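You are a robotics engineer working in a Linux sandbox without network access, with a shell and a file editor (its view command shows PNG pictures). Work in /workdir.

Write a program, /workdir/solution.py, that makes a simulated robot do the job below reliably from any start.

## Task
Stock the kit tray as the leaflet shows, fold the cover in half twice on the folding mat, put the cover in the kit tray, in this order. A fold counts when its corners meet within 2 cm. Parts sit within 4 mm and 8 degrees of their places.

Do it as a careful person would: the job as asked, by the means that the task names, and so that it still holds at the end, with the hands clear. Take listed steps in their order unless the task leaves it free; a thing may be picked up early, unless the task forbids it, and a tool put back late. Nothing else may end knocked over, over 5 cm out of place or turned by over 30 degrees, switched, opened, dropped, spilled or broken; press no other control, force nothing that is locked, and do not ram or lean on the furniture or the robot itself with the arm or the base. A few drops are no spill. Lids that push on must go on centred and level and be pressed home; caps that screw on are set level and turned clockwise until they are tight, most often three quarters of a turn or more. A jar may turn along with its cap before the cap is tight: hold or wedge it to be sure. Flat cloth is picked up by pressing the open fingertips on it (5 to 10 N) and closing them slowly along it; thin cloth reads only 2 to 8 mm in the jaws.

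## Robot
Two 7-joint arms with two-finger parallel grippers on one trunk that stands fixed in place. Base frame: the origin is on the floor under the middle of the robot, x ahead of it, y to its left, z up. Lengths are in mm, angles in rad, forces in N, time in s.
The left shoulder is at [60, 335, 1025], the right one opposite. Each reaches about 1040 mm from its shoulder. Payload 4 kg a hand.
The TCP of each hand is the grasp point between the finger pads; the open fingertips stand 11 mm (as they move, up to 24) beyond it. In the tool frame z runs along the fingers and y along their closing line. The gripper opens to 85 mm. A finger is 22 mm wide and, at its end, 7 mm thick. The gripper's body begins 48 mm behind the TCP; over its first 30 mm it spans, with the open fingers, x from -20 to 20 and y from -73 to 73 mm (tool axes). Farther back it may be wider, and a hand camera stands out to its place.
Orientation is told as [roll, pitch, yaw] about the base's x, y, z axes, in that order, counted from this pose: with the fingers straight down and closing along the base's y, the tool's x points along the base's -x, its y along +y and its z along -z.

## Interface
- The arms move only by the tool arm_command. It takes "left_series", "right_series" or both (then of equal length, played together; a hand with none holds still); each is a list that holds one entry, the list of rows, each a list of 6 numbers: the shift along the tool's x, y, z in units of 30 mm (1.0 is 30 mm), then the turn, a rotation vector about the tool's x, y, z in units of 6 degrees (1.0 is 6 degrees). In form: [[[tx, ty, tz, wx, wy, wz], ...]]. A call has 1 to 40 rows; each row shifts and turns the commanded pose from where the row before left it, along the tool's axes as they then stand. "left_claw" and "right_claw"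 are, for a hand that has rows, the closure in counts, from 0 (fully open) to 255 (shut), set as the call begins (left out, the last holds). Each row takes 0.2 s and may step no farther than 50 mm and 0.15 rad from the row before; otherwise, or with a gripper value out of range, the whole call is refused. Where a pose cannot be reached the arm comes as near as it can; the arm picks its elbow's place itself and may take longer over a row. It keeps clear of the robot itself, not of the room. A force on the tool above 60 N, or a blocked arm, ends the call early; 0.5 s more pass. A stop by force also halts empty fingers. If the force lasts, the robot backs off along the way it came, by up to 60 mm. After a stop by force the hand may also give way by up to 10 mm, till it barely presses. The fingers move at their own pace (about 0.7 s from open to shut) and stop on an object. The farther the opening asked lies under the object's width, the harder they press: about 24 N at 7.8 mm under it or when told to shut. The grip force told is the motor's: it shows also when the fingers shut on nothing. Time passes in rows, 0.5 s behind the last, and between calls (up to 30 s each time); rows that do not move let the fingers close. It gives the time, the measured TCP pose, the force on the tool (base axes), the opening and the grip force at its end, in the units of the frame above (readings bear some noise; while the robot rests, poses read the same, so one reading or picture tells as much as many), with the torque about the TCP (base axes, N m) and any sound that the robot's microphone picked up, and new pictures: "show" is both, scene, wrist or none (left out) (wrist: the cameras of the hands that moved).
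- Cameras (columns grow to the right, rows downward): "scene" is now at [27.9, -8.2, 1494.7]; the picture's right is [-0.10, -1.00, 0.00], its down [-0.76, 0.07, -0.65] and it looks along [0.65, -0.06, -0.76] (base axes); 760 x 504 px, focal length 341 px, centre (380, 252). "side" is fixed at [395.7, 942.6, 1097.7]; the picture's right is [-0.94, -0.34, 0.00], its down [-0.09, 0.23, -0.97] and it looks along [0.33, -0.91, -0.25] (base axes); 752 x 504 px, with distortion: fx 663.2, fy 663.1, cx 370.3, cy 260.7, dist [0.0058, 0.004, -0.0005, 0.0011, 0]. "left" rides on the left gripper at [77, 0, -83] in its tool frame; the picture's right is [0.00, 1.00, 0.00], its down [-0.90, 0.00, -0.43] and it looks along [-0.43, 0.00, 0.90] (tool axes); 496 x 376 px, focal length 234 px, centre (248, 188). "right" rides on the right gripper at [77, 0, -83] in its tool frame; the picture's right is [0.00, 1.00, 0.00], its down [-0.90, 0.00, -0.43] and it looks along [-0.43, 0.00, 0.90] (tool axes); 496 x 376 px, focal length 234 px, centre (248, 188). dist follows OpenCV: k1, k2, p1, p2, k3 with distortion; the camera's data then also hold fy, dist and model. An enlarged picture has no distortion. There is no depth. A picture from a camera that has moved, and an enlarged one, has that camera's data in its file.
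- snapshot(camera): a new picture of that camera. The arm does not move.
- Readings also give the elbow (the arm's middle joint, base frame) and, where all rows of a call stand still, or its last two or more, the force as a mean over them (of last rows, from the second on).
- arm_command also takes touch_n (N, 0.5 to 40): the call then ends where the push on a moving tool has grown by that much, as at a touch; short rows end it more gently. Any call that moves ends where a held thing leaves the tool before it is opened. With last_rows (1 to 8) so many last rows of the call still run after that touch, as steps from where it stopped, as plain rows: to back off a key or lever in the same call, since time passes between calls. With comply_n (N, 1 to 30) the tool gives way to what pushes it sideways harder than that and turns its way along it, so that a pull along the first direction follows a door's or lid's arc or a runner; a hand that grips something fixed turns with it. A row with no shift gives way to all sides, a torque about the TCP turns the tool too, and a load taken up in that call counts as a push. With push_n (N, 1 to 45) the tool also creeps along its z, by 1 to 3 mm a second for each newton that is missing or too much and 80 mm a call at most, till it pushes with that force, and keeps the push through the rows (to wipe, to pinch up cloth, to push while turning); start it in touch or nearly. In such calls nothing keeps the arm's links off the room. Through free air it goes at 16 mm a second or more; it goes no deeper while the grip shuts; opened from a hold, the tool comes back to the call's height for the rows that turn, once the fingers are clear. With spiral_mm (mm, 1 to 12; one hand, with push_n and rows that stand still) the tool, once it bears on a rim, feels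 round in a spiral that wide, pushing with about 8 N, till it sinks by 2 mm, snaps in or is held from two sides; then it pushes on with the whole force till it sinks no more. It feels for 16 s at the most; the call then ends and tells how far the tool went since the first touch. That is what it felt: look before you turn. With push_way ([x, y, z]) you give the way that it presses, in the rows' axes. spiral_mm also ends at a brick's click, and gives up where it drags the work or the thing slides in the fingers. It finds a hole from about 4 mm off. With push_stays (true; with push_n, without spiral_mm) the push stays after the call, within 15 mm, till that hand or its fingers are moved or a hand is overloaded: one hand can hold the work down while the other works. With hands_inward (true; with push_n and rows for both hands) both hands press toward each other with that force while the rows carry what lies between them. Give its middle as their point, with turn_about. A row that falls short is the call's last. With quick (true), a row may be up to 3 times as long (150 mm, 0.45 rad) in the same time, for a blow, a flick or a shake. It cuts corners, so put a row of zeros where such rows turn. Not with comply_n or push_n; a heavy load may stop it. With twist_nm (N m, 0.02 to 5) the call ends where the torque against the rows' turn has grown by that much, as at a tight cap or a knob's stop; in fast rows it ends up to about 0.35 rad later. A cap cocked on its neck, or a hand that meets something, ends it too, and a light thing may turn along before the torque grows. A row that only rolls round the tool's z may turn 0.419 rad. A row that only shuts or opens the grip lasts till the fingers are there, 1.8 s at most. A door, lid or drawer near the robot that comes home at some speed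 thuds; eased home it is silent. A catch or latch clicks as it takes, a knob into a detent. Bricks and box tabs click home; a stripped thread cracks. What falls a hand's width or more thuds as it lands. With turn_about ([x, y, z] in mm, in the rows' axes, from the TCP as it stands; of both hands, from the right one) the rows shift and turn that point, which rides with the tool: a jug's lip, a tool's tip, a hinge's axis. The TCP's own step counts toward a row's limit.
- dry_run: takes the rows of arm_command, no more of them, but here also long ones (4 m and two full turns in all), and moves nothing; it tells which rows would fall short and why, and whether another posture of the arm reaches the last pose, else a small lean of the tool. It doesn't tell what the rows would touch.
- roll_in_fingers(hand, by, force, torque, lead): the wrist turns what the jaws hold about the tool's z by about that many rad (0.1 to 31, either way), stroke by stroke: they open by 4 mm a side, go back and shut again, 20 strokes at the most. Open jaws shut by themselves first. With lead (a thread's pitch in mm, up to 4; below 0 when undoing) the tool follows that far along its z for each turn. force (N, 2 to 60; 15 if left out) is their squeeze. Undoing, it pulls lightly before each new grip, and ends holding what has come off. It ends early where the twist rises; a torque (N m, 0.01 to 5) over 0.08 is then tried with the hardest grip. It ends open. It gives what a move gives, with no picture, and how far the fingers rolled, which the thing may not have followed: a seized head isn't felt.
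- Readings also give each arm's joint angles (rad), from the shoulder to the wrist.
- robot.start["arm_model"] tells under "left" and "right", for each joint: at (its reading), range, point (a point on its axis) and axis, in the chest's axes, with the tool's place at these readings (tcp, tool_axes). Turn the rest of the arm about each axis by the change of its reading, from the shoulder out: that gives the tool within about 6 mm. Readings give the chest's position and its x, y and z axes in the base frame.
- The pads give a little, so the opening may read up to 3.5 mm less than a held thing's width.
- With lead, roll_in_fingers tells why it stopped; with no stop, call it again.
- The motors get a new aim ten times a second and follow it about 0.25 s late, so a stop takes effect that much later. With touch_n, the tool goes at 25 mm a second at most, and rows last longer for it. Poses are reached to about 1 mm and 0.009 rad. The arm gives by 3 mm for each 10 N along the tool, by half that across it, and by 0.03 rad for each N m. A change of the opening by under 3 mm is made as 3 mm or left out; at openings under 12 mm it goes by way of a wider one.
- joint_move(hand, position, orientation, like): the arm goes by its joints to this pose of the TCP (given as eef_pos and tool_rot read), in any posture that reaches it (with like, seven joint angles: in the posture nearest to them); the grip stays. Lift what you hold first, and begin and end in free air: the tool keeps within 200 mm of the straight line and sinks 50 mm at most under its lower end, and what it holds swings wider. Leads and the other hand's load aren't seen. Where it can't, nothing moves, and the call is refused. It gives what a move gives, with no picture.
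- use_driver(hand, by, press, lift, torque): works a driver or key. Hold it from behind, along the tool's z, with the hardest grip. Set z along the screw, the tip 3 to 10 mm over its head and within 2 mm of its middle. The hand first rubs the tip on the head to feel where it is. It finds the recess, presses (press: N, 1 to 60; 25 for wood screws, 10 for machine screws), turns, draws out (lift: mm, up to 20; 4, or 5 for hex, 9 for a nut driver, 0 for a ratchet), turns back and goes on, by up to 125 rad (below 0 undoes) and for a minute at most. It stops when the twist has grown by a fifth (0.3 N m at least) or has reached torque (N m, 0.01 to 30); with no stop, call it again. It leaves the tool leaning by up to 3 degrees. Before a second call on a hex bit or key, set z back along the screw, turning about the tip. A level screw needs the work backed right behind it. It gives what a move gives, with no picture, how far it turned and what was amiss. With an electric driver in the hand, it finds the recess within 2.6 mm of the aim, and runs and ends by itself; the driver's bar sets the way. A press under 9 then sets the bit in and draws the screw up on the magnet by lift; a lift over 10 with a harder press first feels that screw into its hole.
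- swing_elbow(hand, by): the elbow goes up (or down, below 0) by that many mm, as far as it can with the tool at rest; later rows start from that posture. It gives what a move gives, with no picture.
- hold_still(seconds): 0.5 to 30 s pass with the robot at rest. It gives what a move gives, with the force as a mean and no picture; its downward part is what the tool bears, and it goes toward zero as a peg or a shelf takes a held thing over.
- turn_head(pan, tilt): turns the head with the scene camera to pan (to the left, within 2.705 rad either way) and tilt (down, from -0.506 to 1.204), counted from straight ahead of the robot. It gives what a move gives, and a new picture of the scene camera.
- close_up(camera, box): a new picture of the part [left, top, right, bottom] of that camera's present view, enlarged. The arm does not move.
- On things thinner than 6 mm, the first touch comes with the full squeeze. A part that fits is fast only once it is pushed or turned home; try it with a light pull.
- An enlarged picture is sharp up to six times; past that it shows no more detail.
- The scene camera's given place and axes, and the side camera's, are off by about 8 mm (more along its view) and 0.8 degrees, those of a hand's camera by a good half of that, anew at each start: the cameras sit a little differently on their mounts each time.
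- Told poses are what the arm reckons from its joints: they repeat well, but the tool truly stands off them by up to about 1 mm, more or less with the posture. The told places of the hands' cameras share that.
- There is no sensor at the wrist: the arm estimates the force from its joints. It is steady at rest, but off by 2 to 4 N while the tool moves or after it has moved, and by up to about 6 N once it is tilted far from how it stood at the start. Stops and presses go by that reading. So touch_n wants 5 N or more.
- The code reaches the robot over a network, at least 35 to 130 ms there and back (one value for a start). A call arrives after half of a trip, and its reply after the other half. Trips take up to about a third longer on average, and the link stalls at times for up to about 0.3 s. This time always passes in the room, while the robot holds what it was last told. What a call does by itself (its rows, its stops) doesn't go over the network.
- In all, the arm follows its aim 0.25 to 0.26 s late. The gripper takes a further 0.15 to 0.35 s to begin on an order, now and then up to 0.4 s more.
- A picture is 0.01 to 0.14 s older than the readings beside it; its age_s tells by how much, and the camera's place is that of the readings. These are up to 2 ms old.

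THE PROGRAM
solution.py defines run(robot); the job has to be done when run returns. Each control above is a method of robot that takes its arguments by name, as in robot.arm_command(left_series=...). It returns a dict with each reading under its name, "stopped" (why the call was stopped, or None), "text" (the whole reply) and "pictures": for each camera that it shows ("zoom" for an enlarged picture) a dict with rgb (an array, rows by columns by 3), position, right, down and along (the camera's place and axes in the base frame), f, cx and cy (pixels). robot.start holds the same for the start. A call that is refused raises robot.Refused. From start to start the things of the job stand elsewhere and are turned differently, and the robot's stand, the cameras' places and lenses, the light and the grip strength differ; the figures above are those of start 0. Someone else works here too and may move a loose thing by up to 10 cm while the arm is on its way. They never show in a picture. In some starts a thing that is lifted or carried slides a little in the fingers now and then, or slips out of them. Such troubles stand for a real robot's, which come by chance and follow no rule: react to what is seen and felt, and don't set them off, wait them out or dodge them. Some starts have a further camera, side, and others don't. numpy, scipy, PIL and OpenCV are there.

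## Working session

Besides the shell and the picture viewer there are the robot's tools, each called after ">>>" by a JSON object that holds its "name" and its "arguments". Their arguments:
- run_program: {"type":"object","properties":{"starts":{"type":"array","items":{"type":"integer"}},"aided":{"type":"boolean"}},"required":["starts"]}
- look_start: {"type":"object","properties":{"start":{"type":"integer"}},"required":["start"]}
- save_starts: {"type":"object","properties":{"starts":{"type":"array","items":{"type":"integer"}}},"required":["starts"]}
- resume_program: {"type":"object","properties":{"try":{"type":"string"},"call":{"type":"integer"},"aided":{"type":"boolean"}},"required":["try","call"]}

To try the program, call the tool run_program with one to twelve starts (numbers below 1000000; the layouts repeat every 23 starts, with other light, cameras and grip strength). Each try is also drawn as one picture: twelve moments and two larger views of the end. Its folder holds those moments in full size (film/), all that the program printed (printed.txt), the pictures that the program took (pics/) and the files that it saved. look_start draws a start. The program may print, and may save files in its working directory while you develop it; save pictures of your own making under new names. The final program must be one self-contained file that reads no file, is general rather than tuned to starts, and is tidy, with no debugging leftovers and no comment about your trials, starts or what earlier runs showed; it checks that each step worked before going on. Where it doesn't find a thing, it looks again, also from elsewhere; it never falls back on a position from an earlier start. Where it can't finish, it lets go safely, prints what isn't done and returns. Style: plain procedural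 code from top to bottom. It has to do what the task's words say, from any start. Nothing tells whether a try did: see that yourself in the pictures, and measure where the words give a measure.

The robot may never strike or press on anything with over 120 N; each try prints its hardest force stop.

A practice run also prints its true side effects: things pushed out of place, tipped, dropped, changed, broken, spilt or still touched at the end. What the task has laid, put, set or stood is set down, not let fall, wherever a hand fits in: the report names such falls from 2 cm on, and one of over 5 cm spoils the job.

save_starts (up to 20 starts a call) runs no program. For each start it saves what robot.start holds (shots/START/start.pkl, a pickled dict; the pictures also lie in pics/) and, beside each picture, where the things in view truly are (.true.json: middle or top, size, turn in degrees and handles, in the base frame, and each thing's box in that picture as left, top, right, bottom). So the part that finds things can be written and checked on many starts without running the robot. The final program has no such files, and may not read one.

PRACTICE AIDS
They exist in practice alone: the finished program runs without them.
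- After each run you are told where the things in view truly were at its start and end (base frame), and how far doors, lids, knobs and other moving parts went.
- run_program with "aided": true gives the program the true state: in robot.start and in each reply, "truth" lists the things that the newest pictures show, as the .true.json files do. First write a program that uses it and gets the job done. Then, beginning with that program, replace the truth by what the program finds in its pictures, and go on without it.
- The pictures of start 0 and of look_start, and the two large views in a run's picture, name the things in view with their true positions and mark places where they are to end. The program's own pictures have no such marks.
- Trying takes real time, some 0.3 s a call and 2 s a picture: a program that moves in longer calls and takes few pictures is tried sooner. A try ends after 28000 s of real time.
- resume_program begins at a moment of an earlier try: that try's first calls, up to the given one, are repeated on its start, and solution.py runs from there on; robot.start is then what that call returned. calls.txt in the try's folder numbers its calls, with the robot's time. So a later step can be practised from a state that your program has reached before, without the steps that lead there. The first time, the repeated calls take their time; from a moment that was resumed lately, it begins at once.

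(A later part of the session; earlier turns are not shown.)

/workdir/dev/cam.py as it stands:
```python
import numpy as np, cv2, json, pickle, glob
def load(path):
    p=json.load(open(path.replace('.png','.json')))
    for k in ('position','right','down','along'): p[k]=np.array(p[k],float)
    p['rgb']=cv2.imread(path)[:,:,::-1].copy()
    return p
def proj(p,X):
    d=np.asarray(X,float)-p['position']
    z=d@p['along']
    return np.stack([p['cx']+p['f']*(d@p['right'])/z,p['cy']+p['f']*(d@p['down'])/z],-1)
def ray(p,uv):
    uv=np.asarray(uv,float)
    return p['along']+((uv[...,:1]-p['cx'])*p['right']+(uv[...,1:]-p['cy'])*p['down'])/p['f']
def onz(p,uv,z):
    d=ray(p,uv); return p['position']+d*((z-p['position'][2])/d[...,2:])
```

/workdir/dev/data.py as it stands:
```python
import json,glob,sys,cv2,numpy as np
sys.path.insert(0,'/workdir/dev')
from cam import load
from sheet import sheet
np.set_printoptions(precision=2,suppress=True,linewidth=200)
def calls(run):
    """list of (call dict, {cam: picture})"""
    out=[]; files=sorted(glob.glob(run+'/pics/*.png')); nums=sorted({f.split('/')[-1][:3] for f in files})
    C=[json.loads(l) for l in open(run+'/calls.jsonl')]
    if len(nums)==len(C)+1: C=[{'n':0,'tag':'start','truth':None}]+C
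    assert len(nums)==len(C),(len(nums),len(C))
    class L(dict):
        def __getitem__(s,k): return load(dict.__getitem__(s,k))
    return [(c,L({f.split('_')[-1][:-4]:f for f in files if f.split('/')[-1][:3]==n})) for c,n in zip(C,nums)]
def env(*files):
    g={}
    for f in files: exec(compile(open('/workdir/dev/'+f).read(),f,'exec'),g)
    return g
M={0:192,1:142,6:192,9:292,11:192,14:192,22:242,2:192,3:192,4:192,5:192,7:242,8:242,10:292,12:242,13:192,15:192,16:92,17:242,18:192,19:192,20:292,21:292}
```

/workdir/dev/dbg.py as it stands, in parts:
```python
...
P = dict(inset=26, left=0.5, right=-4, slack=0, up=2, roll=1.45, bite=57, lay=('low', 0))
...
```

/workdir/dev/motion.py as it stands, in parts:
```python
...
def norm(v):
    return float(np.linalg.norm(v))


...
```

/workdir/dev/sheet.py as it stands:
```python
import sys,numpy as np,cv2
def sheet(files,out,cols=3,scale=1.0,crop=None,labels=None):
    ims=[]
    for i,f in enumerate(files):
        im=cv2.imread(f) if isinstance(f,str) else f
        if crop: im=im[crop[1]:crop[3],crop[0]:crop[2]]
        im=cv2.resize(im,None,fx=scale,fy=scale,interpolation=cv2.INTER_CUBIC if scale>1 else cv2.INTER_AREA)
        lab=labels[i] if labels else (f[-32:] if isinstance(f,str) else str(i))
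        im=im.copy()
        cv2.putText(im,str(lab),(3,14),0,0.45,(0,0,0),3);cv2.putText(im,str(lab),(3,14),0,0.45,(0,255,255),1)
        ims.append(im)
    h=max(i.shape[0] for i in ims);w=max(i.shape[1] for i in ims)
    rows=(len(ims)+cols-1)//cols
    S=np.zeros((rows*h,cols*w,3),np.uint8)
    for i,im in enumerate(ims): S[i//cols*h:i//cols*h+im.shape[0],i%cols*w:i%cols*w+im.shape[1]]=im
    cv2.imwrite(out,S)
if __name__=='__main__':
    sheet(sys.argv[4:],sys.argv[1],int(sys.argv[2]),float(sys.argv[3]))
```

View /tmp/a.png

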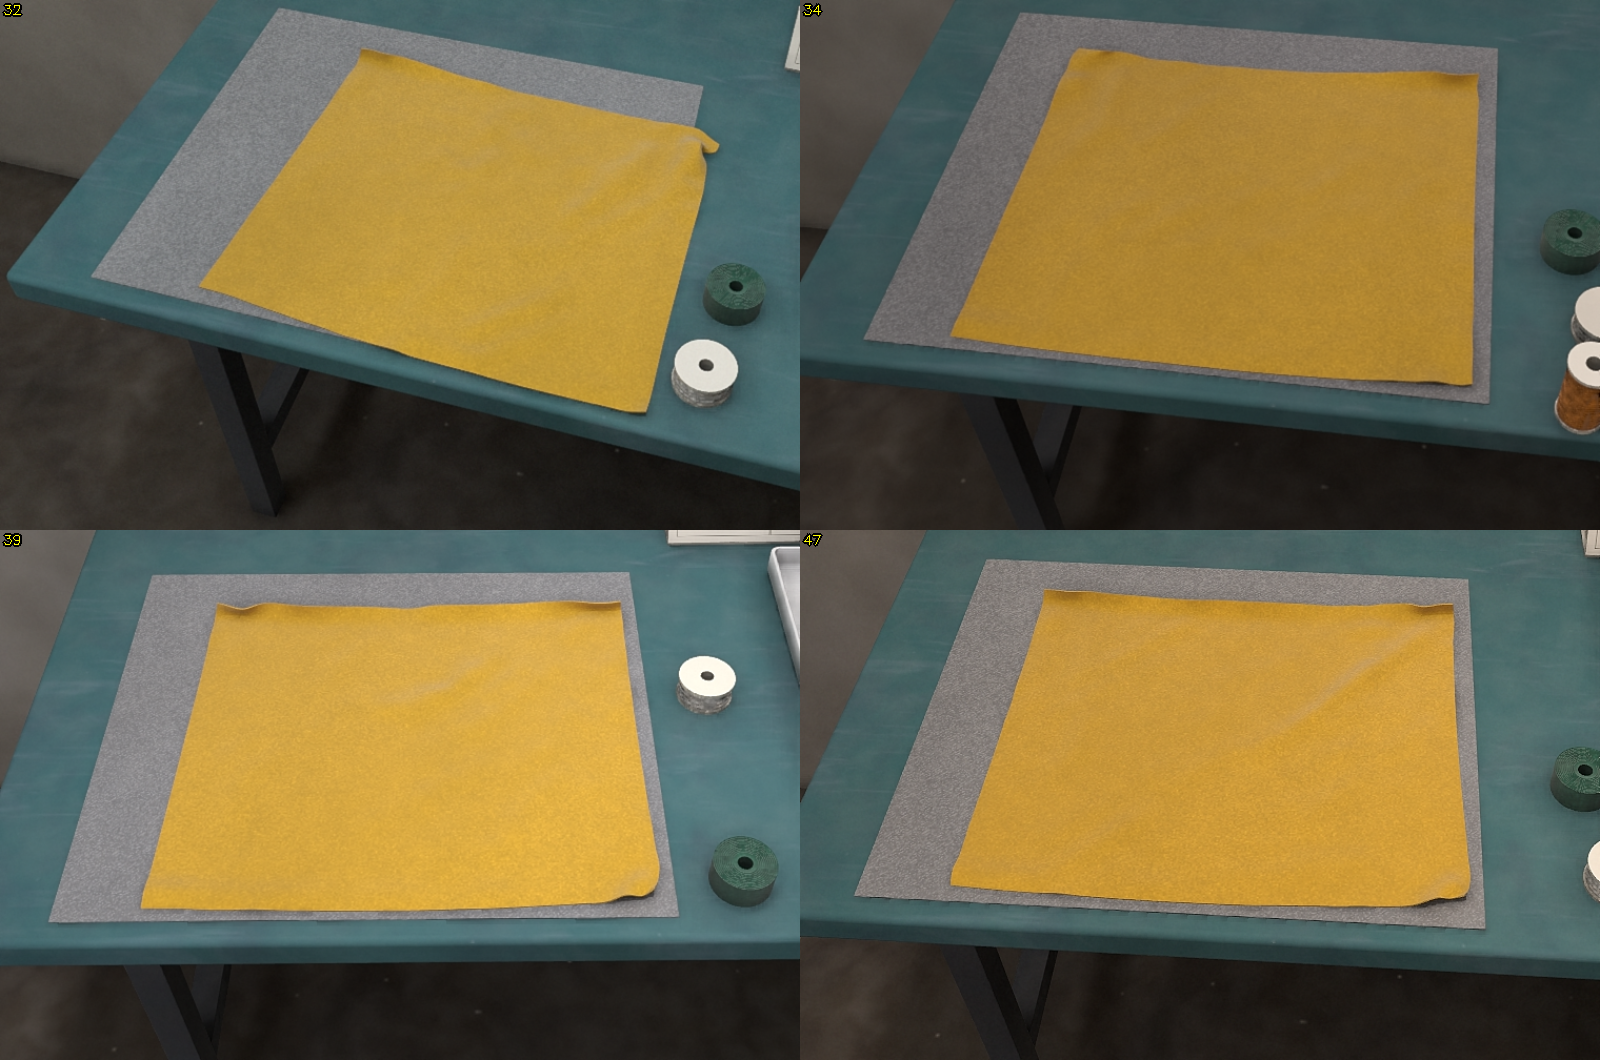

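```bash
cd /workdir; cat dev/exp8.py; for d in runs/037_*; do echo "--- $d"; grep -E "^(C |width|quad)" $d/log.txt | cut -c1-150 | grep -v along | sed -E 's/^quad.*ragged/r/' | tr '\n' ';' | cut -c1-900; echo; done; grep -n "lay" dev/cloth_032.py | head
```

```text
def run(robot):
    robot = Spy(robot); begin(robot)
    k = int(abs(now['left_eef_pos'][1] * 10 + now['right_eef_pos'][2] * 10))
    V = [('high', 70), ('high', 120), ('toward', 0.9), ('high', 45)]
    try:
        survey(robot)
        move(robot, {hand: parked(hand) for hand in HANDS})
        room['edge'] = 489.0
        room["scene"] = developed("scene", face_head(robot, room["mat"][:2] - vec(0, 100)))
        LOG('ROOM', {k: v for k, v in room.items() if k not in ('arm_model', 'scene')})
        P['lay'] = V[k % 2]
        spread_cover(robot)
        C(robot, 'flat %s%s' % P['lay'])
        for n in range(4):
            P['lay'] = V[(k + n + 1) % 4]
            TAG('%s%s' % P['lay'])
            if not take_edge(robot, see_cover(robot), []) or lay_out(robot, True) is None:
                give_up_hold(robot); print('failed', n); continue
            lies_flat(see_cover(robot)); C(robot, 'flat %s%s' % P['lay'])
    except RuntimeError as e:
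        print('not done', e)
--- runs/037_start27
r 38.6;width 482.5874884402119;r 24.0;width 342.9595558937998;C held #56 2.5 2.8 [[814, 345, 820], [814, -2, 814], [815, 324, 815], [513, 315, 743]] [21, 310, 312, 326, 347, 442];r 56.7;width 513.9266049289132;r 35.5;width 367.3955112203451;C held #90 1.5 2.0 [[491, 351, 749], [526, -43, 768], [817, -42, 808], [817, 355, 805]] [293, 330, 396, 397, 494, 514];r 16.7;width 360.3654291289669;C held #106 2.5 2.0 [[813, 357, 821], [807, -36, 839], [507, -47, 743], [525, 361, 756]] [295, 315, 393, 408, 493, 512];r 7.9;C flat high70 #110 36.5 36.0 [[870, 357, 748], [862, -50, 743], [508, -47, 743], [525, 361, 756]] [345, 354, 407, 408, 531, 542];width 382.13790644799593;C held #125 2.5 2.5 [[527, 374, 749], [530, -40, 752], [798, -43, 858], [797, 349, 861]] [288, 293, 392, 414, 484, 509];r 11.6;C flat high120 #129 36.5 36.5 [[528, 374, 749], [530, -40, 752], [794, -40, 745], [797, 354, 755]] [26

--- runs/037_start28
r 71.3;width 486.4398772487765;r 72.9;width 383.9443347905999;C held #56 2.5 2.5 [[523, 380, 743], [529, -28, 763], [816, -51, 811], [806, 353, 802]] [290, 291, 404, 408, 472, 525];r 16.0;width 377.42684346984487;C held #72 2.5 2.5 [[818, 368, 815], [811, -37, 810], [541, -69, 742], [519, 345, 743]] [280, 308, 405, 414, 485, 522];r 9.9;width 380.1201621992309;C held #88 2.5 2.5 [[509, 364, 743], [534, -39, 754], [818, -47, 811], [812, 352, 836]] [289, 317, 399, 403, 486, 518];r 11.5;width 376.19742745494335;C held #104 2.5 2.5 [[816, 365, 815], [814, -16, 818], [515, -59, 743], [509, 353, 751]] [311, 313, 381, 412, 483, 524];r 16.9;width 380.34893386046616;C held #120 2.1 2.5 [[513, 373, 743], [527, -31, 752], [817, -46, 812], [813, 352, 836]] [296, 314, 398, 404, 485, 522];r 9.6;width 521.8799212498742;r 18.8;width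 383.43279854714524;C held #171 2.1 1.5 [[513, 379, 743], [517, -28, 753]

--- runs/037_start32
r 51.6;width 396.51952021817783;C held #37 2.0 2.4 [[806, 12, 849], [550, 260, 744], [828, 465, 762], [719, 235, 756]] [171, 254, 256, 345, 371, 461];r 47.7;width 389.6309090364806;C held #54 2.4 2.9 [[805, 22, 849], [795, 416, 888], [525, 396, 743], [582, -2, 759]] [241, 307, 396, 402, 479, 486];r 15.7;r 14.0;width 353.4692153697253;C held #87 2.4 2.4 [[528, 12, 756], [529, 406, 749], [798, 407, 864], [790, 10, 867]] [284, 292, 394, 397, 488, 490];r 11.3;width 371.44985177832217;C held #104 2.4 2.4 [[798, 6, 861], [796, 406, 877], [522, 418, 743], [533, 10, 751]] [286, 305, 400, 408, 491, 509];r 9.0;width 373.6107328990275;C held #120 2.4 2.4 [[528, 12, 758], [532, 406, 755], [799, 418, 865], [794, 13, 874]] [289, 290, 394, 405, 487, 499];r 11.8;width 371.2221823327731;C held #137 2.9 2.0 [[795, 12, 870], [796, 413, 880], [528, 425, 743], [540, 18, 752]] [281, 301, 401, 407, 487, 507];r

--- runs/037_start34
r 51.6;width 496.3449249886707;r 22.2;width 509.686146808593;r 41.9;width 363.65435802409286;C held #75 2.0 2.7 [[815, 355, 827], [814, -36, 815], [644, -106, 741], [515, 288, 743]] [198, 318, 391, 414, 446, 499];r 11.6;width 373.75806007517053;C held #98 2.4 1.2 [[513, 395, 747], [492, -18, 756], [821, -44, 807], [815, 370, 821]] [311, 333, 413, 414, 509, 539];r 13.5;width 381.09838009087537;C held #114 2.4 2.4 [[814, 370, 814], [813, -38, 813], [505, -41, 748], [509, 374, 743]] [313, 314, 408, 415, 516, 518];r 34.0;width 387.0876810210887;C held #130 2.4 1.5 [[508, 380, 746], [510, -34, 743], [809, -40, 823], [815, 373, 815]] [309, 314, 413, 414, 513, 522];r 11.5;width 520.9987264336118;r 55.6;width 373.0601355540614;C held #175 2.0 2.7 [[669, 246, 779], [792, -32, 807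], [643, 120, 749], [831, 241, 798]] [132, 163, 220, 228, 275, 305];r 30.7;

--- runs/037_start39
r 42.2;width 493.0267666266504;r 35.3;width 359.27301638608407;C held #63 2.8 0.8 [[508, 254, 748], [521, -155, 743], [810, -141, 803], [813, 248, 824]] [295, 314, 389, 409, 500, 504];r 13.1;C flat high70 #67 35.6 36.0 [[508, 256, 747], [521, -155, 743], [872, -133, 743], [849, 259, 759]] [341, 351, 393, 411, 528, 532];width 372.4481644006926;C held #82 2.4 2.4 [[821, 255, 804], [821, -128, 789], [506, -147, 743], [506, 263, 752]] [318, 319, 383, 410, 503, 514];r 8.6;C flat high45 #86 36.4 36.4 [[859, 267, 743], [844, -129, 758], [506, -147, 743], [506, 263, 752]] [338, 353, 396, 410, 517, 544];width 375.2762167616469;C held #101 2.4 2.4 [[511, 261, 751], [522, -147, 743], [815, -144, 813], [816, 269, 817]] [301, 312, 408, 413, 510, 514];r 7.4;C flat high70 #105 36.4 36.4 [[511, 261, 751], [523, -147, 743], [870, -141, 757], [849, 270, 758]] [338, 347, 408, 411, 529, 539];width 378.77157

--- runs/037_start43
r 52.3;width 501.6482467146251;r 12.4;width 398.7095641610851;C held #56 2.9 2.0 [[554, 74, 743], [669, 470, 745], [756, 387, 835], [799, 0, 862]] [150, 282, 383, 390, 412, 501];r 30.0;width 372.0216480713054;C held #72 2.3 2.3 [[798, 15, 859], [798, 415, 866], [518, 423, 743], [521, 13, 741]] [301, 305, 400, 410, 503, 508];r 13.4;width 380.2365120467788;C held #88 2.3 2.3 [[521, 8, 741], [528, 417, 743], [798, 426, 862], [797, 22, 863]] [295, 302, 404, 409, 492, 515];r 23.1;width 379.50721859286233;C held #104 8.8 2.3 [[798, 8, 860], [796, 419, 863], [513, 419, 743], [527, 9, 741]] [295, 307, 410, 411, 505, 513];r 26.4;width 378.24886765636467;C held #120 2.3 2.3 [[526, 5, 741], [530, 418, 743], [799, 423, 862], [799, 15, 861]] [294, 298, 408, 413, 498, 513];r 16.1;width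 514.0501251829542;r 30.1;width 365.611088821914;C held #159 3.2 2.9 [[788, 400, 858], [794, 25, 870], [597, 104, 784]

204:def lay_down(robot, places, stroke, height):
278:def lay_out(robot, square):
303:    return list(places.values()) if all(map(grips_cloth, HANDS)) and lay_down(robot, places, vec(36, 0), 5) else None
324:            last, streak = lay_out(robot, True), streak + 1
326:            last, streak = lay_out(robot, False), 0
```

```bash
cd /workdir; cat > dev/t_fold2.py <<'E'
import sys,glob,re,numpy as np
def pts(l): return np.array(eval(re.search(r'\[\[.*?\]\]',l).group(0)),float)
f=lambda v:'%d,%d,%d'%tuple(v)
for pat in sys.argv[1:]:
  for d in sorted(glob.glob('/workdir/runs/%s*'%pat)):
    try: L=open(d+'/log.txt').read().split('\n')
    except OSError: continue
    R={}
    for l in L:
        if l.startswith('C flat'):
            o=pts(l); c=o.mean(0)
            idx=[int(np.argmax((o-c)[:,:2]@w)) for w in ((-1,-1),(1,-1),(1,1),(-1,1))]; R={}
        m=re.match(r'C (strip|gripped|front|on|turned|laid|packet) #\d+ (\S+) (\S+)',l)
        if m: R[m.group(1)]=(pts(l)[idx],m.group(2),m.group(3))
    if 'packet' in R:
        print(d[14:].replace('_start','/'),'w',R['gripped'][1:],R['laid'][1:])
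        for name,a,b in (('NL-FL',3,2),('NR-FR',0,1),('FL-FR',2,1)):
            print('   ',name,' | '.join(f(o[a]-o[b]) if not(name=='FL-FR' and k in('strip','gripped')) else '-' for k,(o,_,_) in R.items()))
E
python dev/t_fold2.py 036 038
```

```text
036/29 w ('2.0', '2.3') ('2.0', '2.3')
    NL-FL -14,-5,13 | 1,-8,7 | -23,-3,10 | 17,-5,5 | -3,-17,5 | -4,-18,3 | -4,-18,4
    NR-FR -10,-9,-1 | -9,-9,0 | 6,-7,-6 | -4,-1,-2 | -3,4,-2 | -2,4,-2 | -2,4,-2
    FL-FR - | - | -6,11,-25 | -15,7,1 | 6,17,1 | 7,16,2 | 7,16,1
036/30 w ('2.3', '2.3') ('2.3', '2.3')
    NL-FL -1,5,1 | 4,1,4 | -21,-10,0 | 0,-4,6 | -2,-1,5 | -2,-1,5 | -3,-1,5
    NR-FR -6,3,1 | -3,6,3 | 3,-7,15 | 14,-9,1 | -9,-15,0 | -9,-14,0 | -9,-14,0
    FL-FR - | - | -8,10,1 | 2,0,2 | 0,-3,2 | 0,-2,2 | 0,-2,2
036/34 w ('2.0', '2.4') ('2.0', '2.4')
    NL-FL -13,-2,0 | -10,-7,3 | -11,-6,12 | 15,-12,10 | -11,-16,10 | -11,-16,11 | -11,-16,11
    NR-FR 0,-17,7 | 5,-13,8 | 11,-4,-5 | -10,-4,-6 | -5,12,-6 | -4,11,-6 | -4,11,-6
    FL-FR - | - | -42,-16,-15 | -10,-13,11 | -13,10,13 | -13,10,12 | -13,10,12
036/47 w ('2.0', '10.8') ('2.0', '3.6')
    NL-FL -3,-8,7 | 2,-10,11 | -14,-2,10 | 11,0,14 | 1,-11,13 | 1,-12,13 | 1,-12,13
    NR-FR -11,-1,15 | -4,1,16 | 20,-16,0 | -6,0,-2 | -1,5,-1 | -1,5,-1 | -1,5,-1
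    FL-FR - | - | -2,-3,-15 | -19,7,0 | 7,18,1 | 7,18,1 | 7,18,1
038/27 w ('2.5', '2.5') ('2.5', '2.5')
    NL-FL -4,11,3 | -1,4,6 | -13,-8,-1 | -1,-9,4 | -9,1,4 | -10,-1,2 | -10,0,3
    NR-FR -4,3,1 | -1,7,2 | 7,-4,18 | 5,-4,0 | -3,-6,-1 | -4,-5,0 | -3,-5,0
    FL-FR - | - | -24,10,4 | 7,7,13 | 9,-7,12 | 7,-9,13 | 8,-9,13
038/28 w ('2.1', '11.2') ('2.1', '3.2')
    NL-FL -2,-11,7 | 3,-11,4 | -13,4,15 | 15,0,5 | 1,-15,5 | 0,-15,5 | 0,-15,5
    NR-FR -2,-3,1 | 1,-1,1 | 0,-3,-3 | -4,1,-1 | 1,4,-1 | 3,9,-1 | 3,8,-1
    FL-FR - | - | -12,13,-18 | -14,7,-1 | 6,15,-1 | 7,15,-1 | 7,15,-1
038/29 w ('2.0', '2.3') ('2.0', '2.3')
    NL-FL -4,-8,4 | -1,-11,9 | -16,-1,20 | 27,-9,3 | -7,-27,4 | -7,-28,4 | -7,-27,3
    NR-FR -2,-4,3 | 2,0,4 | 6,0,1 | -2,0,-2 | -1,2,-2 | 0,1,-2 | -1,1,-2
    FL-FR - | - | 0,8,-16 | -10,-2,1 | -2,9,1 | -2,9,1 | -2,9,1
038/32 w ('2.4', '2.4') ('2.4', '2.4')
    NL-FL -11,4,7 | -4,0,12 | -16,-11,1 | 0,-4,2 | -3,0,2 | -3,0,3 | -3,-1,3
    NR-FR -6,2,5 | -4,4,7 | 19,-8,13 | 5,-8,-2 | -8,-6,-2 | -7,-3,-2 | -7,-3,-2
    FL-FR - | - | -12,5,0 | -2,-1,2 | -1,1,1 | -1,1,1 | -1,1,1
038/34 w ('2.0', '2.4') ('2.0', '2.4')
    NL-FL -1,6,2 | 5,2,2 | -8,0,-4 | -1,-2,2 | -1,1,2 | -1,1,1 | -1,1,1
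    NR-FR -4,4,3 | -1,6,3 | 25,-4,10 | 0,-1,-1 | -1,0,-2 | -1,1,-2 | -1,1,-2
    FL-FR - | - | -8,15,-10 | -8,10,0 | 10,9,-1 | 10,8,0 | 10,8,0
038/39 w ('2.0', '2.8') ('2.0', '3.2')
    NL-FL -1,5,2 | 0,0,6 | -18,-11,-3 | 0,-3,1 | -3,0,1 | -3,1,1 | -3,1,1
    NR-FR -10,14,16 | -1,15,14 | 22,1,11 | 3,1,-12 | -1,-3,-12 | 0,-1,-11 | -1,-1,-11
    FL-FR - | - | 14,18,-11 | -9,13,-2 | 12,10,-3 | 13,9,-2 | 13,9,-3
038/43 w ('2.3', '2.3') ('2.3', '2.9')
    NL-FL 0,-14,15 | 7,-17,12 | -20,2,24 | 31,1,5 | 3,-32,6 | 0,-31,6 | 0,-31,6
    NR-FR -14,-7,14 | -4,-4,16 | 18,-13,-3 | -6,-2,-12 | -4,5,-12 | -2,5,-12 | -4,5,-13
    FL-FR - | - | -7,-1,-18 | -12,6,-2 | 5,12,-3 | 7,11,-3 | 6,11,-3
038/47 w ('2.0', '3.2') ('2.3', '3.2')
    NL-FL -2,-1,1 | -2,-2,3 | -17,-2,7 | 5,-3,-1 | -3,-5,0 | -5,-10,-3 | -4,-10,-3
    NR-FR -12,10,18 | 2,11,17 | 31,-10,11 | 0,0,-7 | 0,0,-4 | 0,0,-5 | 0,0,-5
    FL-FR - | - | 4,1,-16 | -6,-4,2 | -4,5,2 | -3,6,2 | -4,6,2
```

```bash
cd /workdir; cat > dev/t_fold1.py <<'E'
import sys,glob,re,numpy as np
def pts(l): return np.array(eval(re.search(r'\[\[.*?\]\]',l).group(0)),float)
f=lambda v:','.join('%.0f'%x for x in v)
for pat in sys.argv[1:]:
  for d in sorted(glob.glob('/workdir/runs/%s*'%pat)):
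    try: L=open(d+'/log.txt').read().split('\n')
    except OSError: continue
    on=False
    for l in L:
        if l.startswith('quad'): quad=pts(l)
        if l.startswith('C flat'):
            o=pts(l); c=o.mean(0)
            idx=[int(np.argmax((o-c)[:,:2]@w)) for w in ((-1,-1),(1,-1),(1,1),(-1,1))]; o=o[idx]; on=True; P={}; al=[]; q=quad
        if on and l.startswith('C along'): al.append(l.split('[')[-1].strip(']').split())
        if on and 'claw=255' in l:
            m=re.search(r'\|(l|r) (\[.*?\]) r(\[.*?\]) F\[.*?\] w(\S+)',l)
            from scipy.spatial.transform import Rotation as R
            p=np.array(eval(m.group(2)))+24.5*(R.from_euler('xyz',eval(m.group(3))).as_matrix()@[0,0,-1]); P[m.group(1)]=(p,m.group(4),np.hypot(*eval(m.group(3))[:2]))
        if on and l.startswith('C strip'):
            s=pts(l)[idx]; on=False
            a=(o[1]+o[2]-o[0]-o[3])[:2]; a/=np.linalg.norm(a)
            dl=(P['l'][0]-(o[2]+o[3])/2)[:2]@a; dr=(P['r'][0]-(o[0]+o[1])/2)[:2]@a
            ql=(P['l'][0][:2]-(q[2]+q[3])/2)@a; qr=(P['r'][0][:2]-(q[0]+q[1])/2)@a
            print(d[14:].replace('_start','/'),'pinch-true L%.1f R%.1f  -scene L%.1f R%.1f'%(dl,dr,ql,qr),'w',P['l'][1],P['r'][1],'lean %.2f %.2f'%(P['l'][2],P['r'][2]),al[:2],'far-near L',f(s[2]-s[3]),'R',f(s[1]-s[0]))
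E
python dev/t_fold1.py 036 038 | tr -d "'"
```

```text
036/26 pinch-true L1.3 R12.7  -scene L3.4 R2.4 w 3.1 2.4 lean 0.00 0.22 [[-178.5, 182.5], [-172.5, 165.5]] far-near L -2,10,0 R 14,4,-16
036/26 pinch-true L2.3 R7.8  -scene L2.8 R4.9 w 2.9 2.4 lean 0.01 0.00 [[-178.5, 179.5], [-174., 179.]] far-near L 3,11,-6 R 11,9,-17
036/29 pinch-true L5.8 R3.5  -scene L3.3 R5.1 w 2.3 3.6 lean 0.01 0.00 [[-176.5, 177.5], [-175.5, 178.5]] far-near L 14,5,-13 R 10,9,1
036/30 pinch-true L9.2 R1.2  -scene L5.5 R8.8 w 2.9 3.1 lean 0.01 0.14 [[-177., 184.], [-171., 183.5]] far-near L 1,-5,-1 R 6,-3,-1
036/34 pinch-true L6.8 R9.0  -scene L8.9 R2.8 w 2.4 2.4 lean 0.01 0.08 [[-171.5, 184.5], [-172.5, 175.]] far-near L 13,2,0 R 0,17,-7
036/47 pinch-true L0.1 R7.6  -scene L4.1 R3.6 w 2.3 2.0 lean 0.00 0.00 [[-176., 178.5], [-174.5, 176.5]] far-near L 3,8,-7 R 11,1,-15
038/27 pinch-true L7.4 R-1.1  -scene L7.0 R4.0 w 2.8 2.5 lean 0.01 0.01 [[-172.5, 180.5], [-175.5, 180.5]] far-near L 4,-11,-3 R 4,-3,-1
038/28 pinch-true L2.9 R3.9  -scene L3.9 R6.9 w 2.5 2.5 lean 0.01 0.00 [[-178.5, 179.5], [-174.5, 184.]] far-near L 2,11,-7 R 2,3,-1
038/29 pinch-true L4.8 R-1.2  -scene L2.3 R9.3 w 2.0 2.3 lean 0.01 0.00 [[-176.5, 176.], [-170.5, 183.]] far-near L 4,8,-4 R 2,4,-3
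038/32 pinch-true L6.9 R7.4  -scene L4.9 R8.6 w 2.9 2.4 lean 0.00 0.08 [[-174., 180.], [-170.5, 183.5]] far-near L 11,-4,-7 R 6,-2,-5
038/34 pinch-true L1.6 R4.1  -scene L8.1 R5.1 w 2.0 2.4 lean 0.00 0.01 [[-172., 182.], [-176., 181.]] far-near L 1,-6,-2 R 4,-4,-3
038/39 pinch-true L3.5 R3.3  -scene L2.0 R1.8 w 3.2 2.4 lean 0.01 0.01 [[-176., 173.5], [-177.5, 176.]] far-near L 1,-5,-2 R 10,-14,-16
038/43 pinch-true L-1.6 R5.9  -scene L6.4 R7.4 w 3.6 2.9 lean 0.01 0.18 [[-171., 178.5], [-174.5, 183.5]] far-near L 0,14,-15 R 14,7,-14
038/47 pinch-true L4.9 R4.8  -scene L2.9 R4.8 w 2.3 2.3 lean 0.00 0.01 [[-176.5, 178.5], [-174., 177.]] far-near L 2,1,-1 R 12,-10,-18
```

```bash
cd /workdir; cat > dev/t_fold3.py <<'E'
import sys,glob,re,numpy as np
def pts(l): return np.array(eval(re.search(r'\[\[.*?\]\]',l).group(0)),float)
def shear(q):
    q=q[:,:2]; u=q[2]+q[3]-q[0]-q[1]; u/=np.linalg.norm(u); return (q[1]+q[2]-q[0]-q[3])@u/2
for pat in sys.argv[1:]:
  for d in sorted(glob.glob('/workdir/runs/%s*'%pat)):
    try: L=open(d+'/log.txt').read().split('\n')
    except OSError: continue
    on=False; W=[]
    for l in L:
        if l.startswith('width'): W.append(int(float(l.split()[1])))
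        if l.startswith('quad'): quad=pts(l); ql=l
        if l.startswith('C flat'):
            o=pts(l); c=o.mean(0)
            idx=[int(np.argmax((o-c)[:,:2]@w)) for w in ((-1,-1),(1,-1),(1,1),(-1,1))]; o=o[idx]; on=True; q=quad; e=ql.split(']]')[1]
        if on and l.startswith('C strip'):
            s=pts(l)[idx]; on=False
            print(d[14:].replace('_start','/'),'shear quad %.0f true %.0f strip %.0f'%(shear(q),shear(o),(s[2]-s[3]+s[1]-s[0])[1]/2),e,W); W=[]
E
python dev/t_fold3.py 036 038 | tr -s ' '
```

```text
036/26 shear quad -0 true 27 strip 7 [ 0.17 -13.91 10.11 0.47] ragged 13.2 [373, 328, 320, 509, 377]
036/26 shear quad 3 true 13 strip 10 [ 7.02 -6.06 9.75 -2.44] ragged 9.8 [429, 370]
036/29 shear quad 3 true 5 strip 7 [ 9.97 -10.01 8.56 -2.33] ragged 7.6 [521, 311, 375]
036/30 shear quad 1 true -15 strip -4 [ 1.37 -15.66 9.68 -0.95] ragged 12.9 [420, 487, 384, 380]
036/34 shear quad -1 true 6 strip 10 [ 3.94 -10.43 1.51 1.76] ragged 12.0 [484, 312, 325, 384]
036/47 shear quad 1 true 10 strip 4 [ 9.7 -10.67 11.37 1.09] ragged 9.6 [318, 351, 382]
038/27 shear quad -3 true -10 strip -7 [ 7.36 -6.31 -0.72 1.64] ragged 10.8 [475, 330, 320, 316, 322, 363]
038/28 shear quad 6 true 7 strip 7 [11.14 -8.35 11. -0.05] ragged 8.8 [520, 375, 383]
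038/29 shear quad 9 true 0 strip 6 [-3.03 -6.84 12.42 -2.4 ] ragged 12.3 [520, 367, 349, 340, 378]
038/32 shear quad 6 true -0 strip -3 [ 4.57 -17.67 8.81 -0.57] ragged 8.5 [392, 373]
038/34 shear quad -6 true -5 strip -5 [11.66 -9.26 -0.75 0.86] ragged 11.7 [495, 371, 363]
038/39 shear quad -4 true -9 strip -10 [13.39 -9.52 7.79 1.3 ] ragged 10.9 [499, 343, 379, 383]
038/43 shear quad -3 true 17 strip 10 [ 5.74 -16.89 -0. 2.63] ragged 10.6 [491, 363, 520, 365, 495, 363, 376]
038/47 shear quad 2 true -3 strip -4 [ 6.3 -10.95 11.99 -0.39] ragged 12.2 [318, 395, 369, 383]
```

```bash
cd /workdir/dev; cat > t_corner.py <<'E'
import sys
from data import *
def proj(j,P):
    A=np.column_stack([j['right'],j['down'],j['along']]); l=(np.array(P)-j['position'])@A
    return l[:2]/l[2]*j['f']+[j['cx'],j['cy']]
F=[];L=[]
for r in sys.argv[1:]:
    cs=list(calls('/workdir/runs/'+r))
    f=[(c,p) for c,p in cs if c['tag']=='fold 1'][0]
    c,p=[(c,p) for c,p in cs if c['n']<f[0]['n'] and 'zoom' in p][-1]
    o=np.array([t for t in c['truth'] if t['name']=='cover'][0]['own_corners']); m=o.mean(0)
    o=o[[int(np.argmax((o-m)[:,:2]@w)) for w in ((-1,-1),(1,-1),(1,1),(-1,1))]]
    pic=p['zoom']; im=cv2.cvtColor(np.uint8(pic['rgb']),cv2.COLOR_RGB2BGR)
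    for n,P in zip(('NR','FR','FL','NL'),o):
        u=proj(pic,P+0.06*(m-P)); F.append(cv2.resize(cv2.getRectSubPix(im,(110,80),tuple(map(float,u))),None,fx=3,fy=3,interpolation=cv2.INTER_CUBIC)); L.append(r[1:3]+'/'+r[9:]+n)
sheet(F,'/tmp/a.png',4,1.0,labels=L)
E
python t_corner.py 036_start26 036_start34 036_start30 038_start43 038_start29
```

```text
(no output)
```

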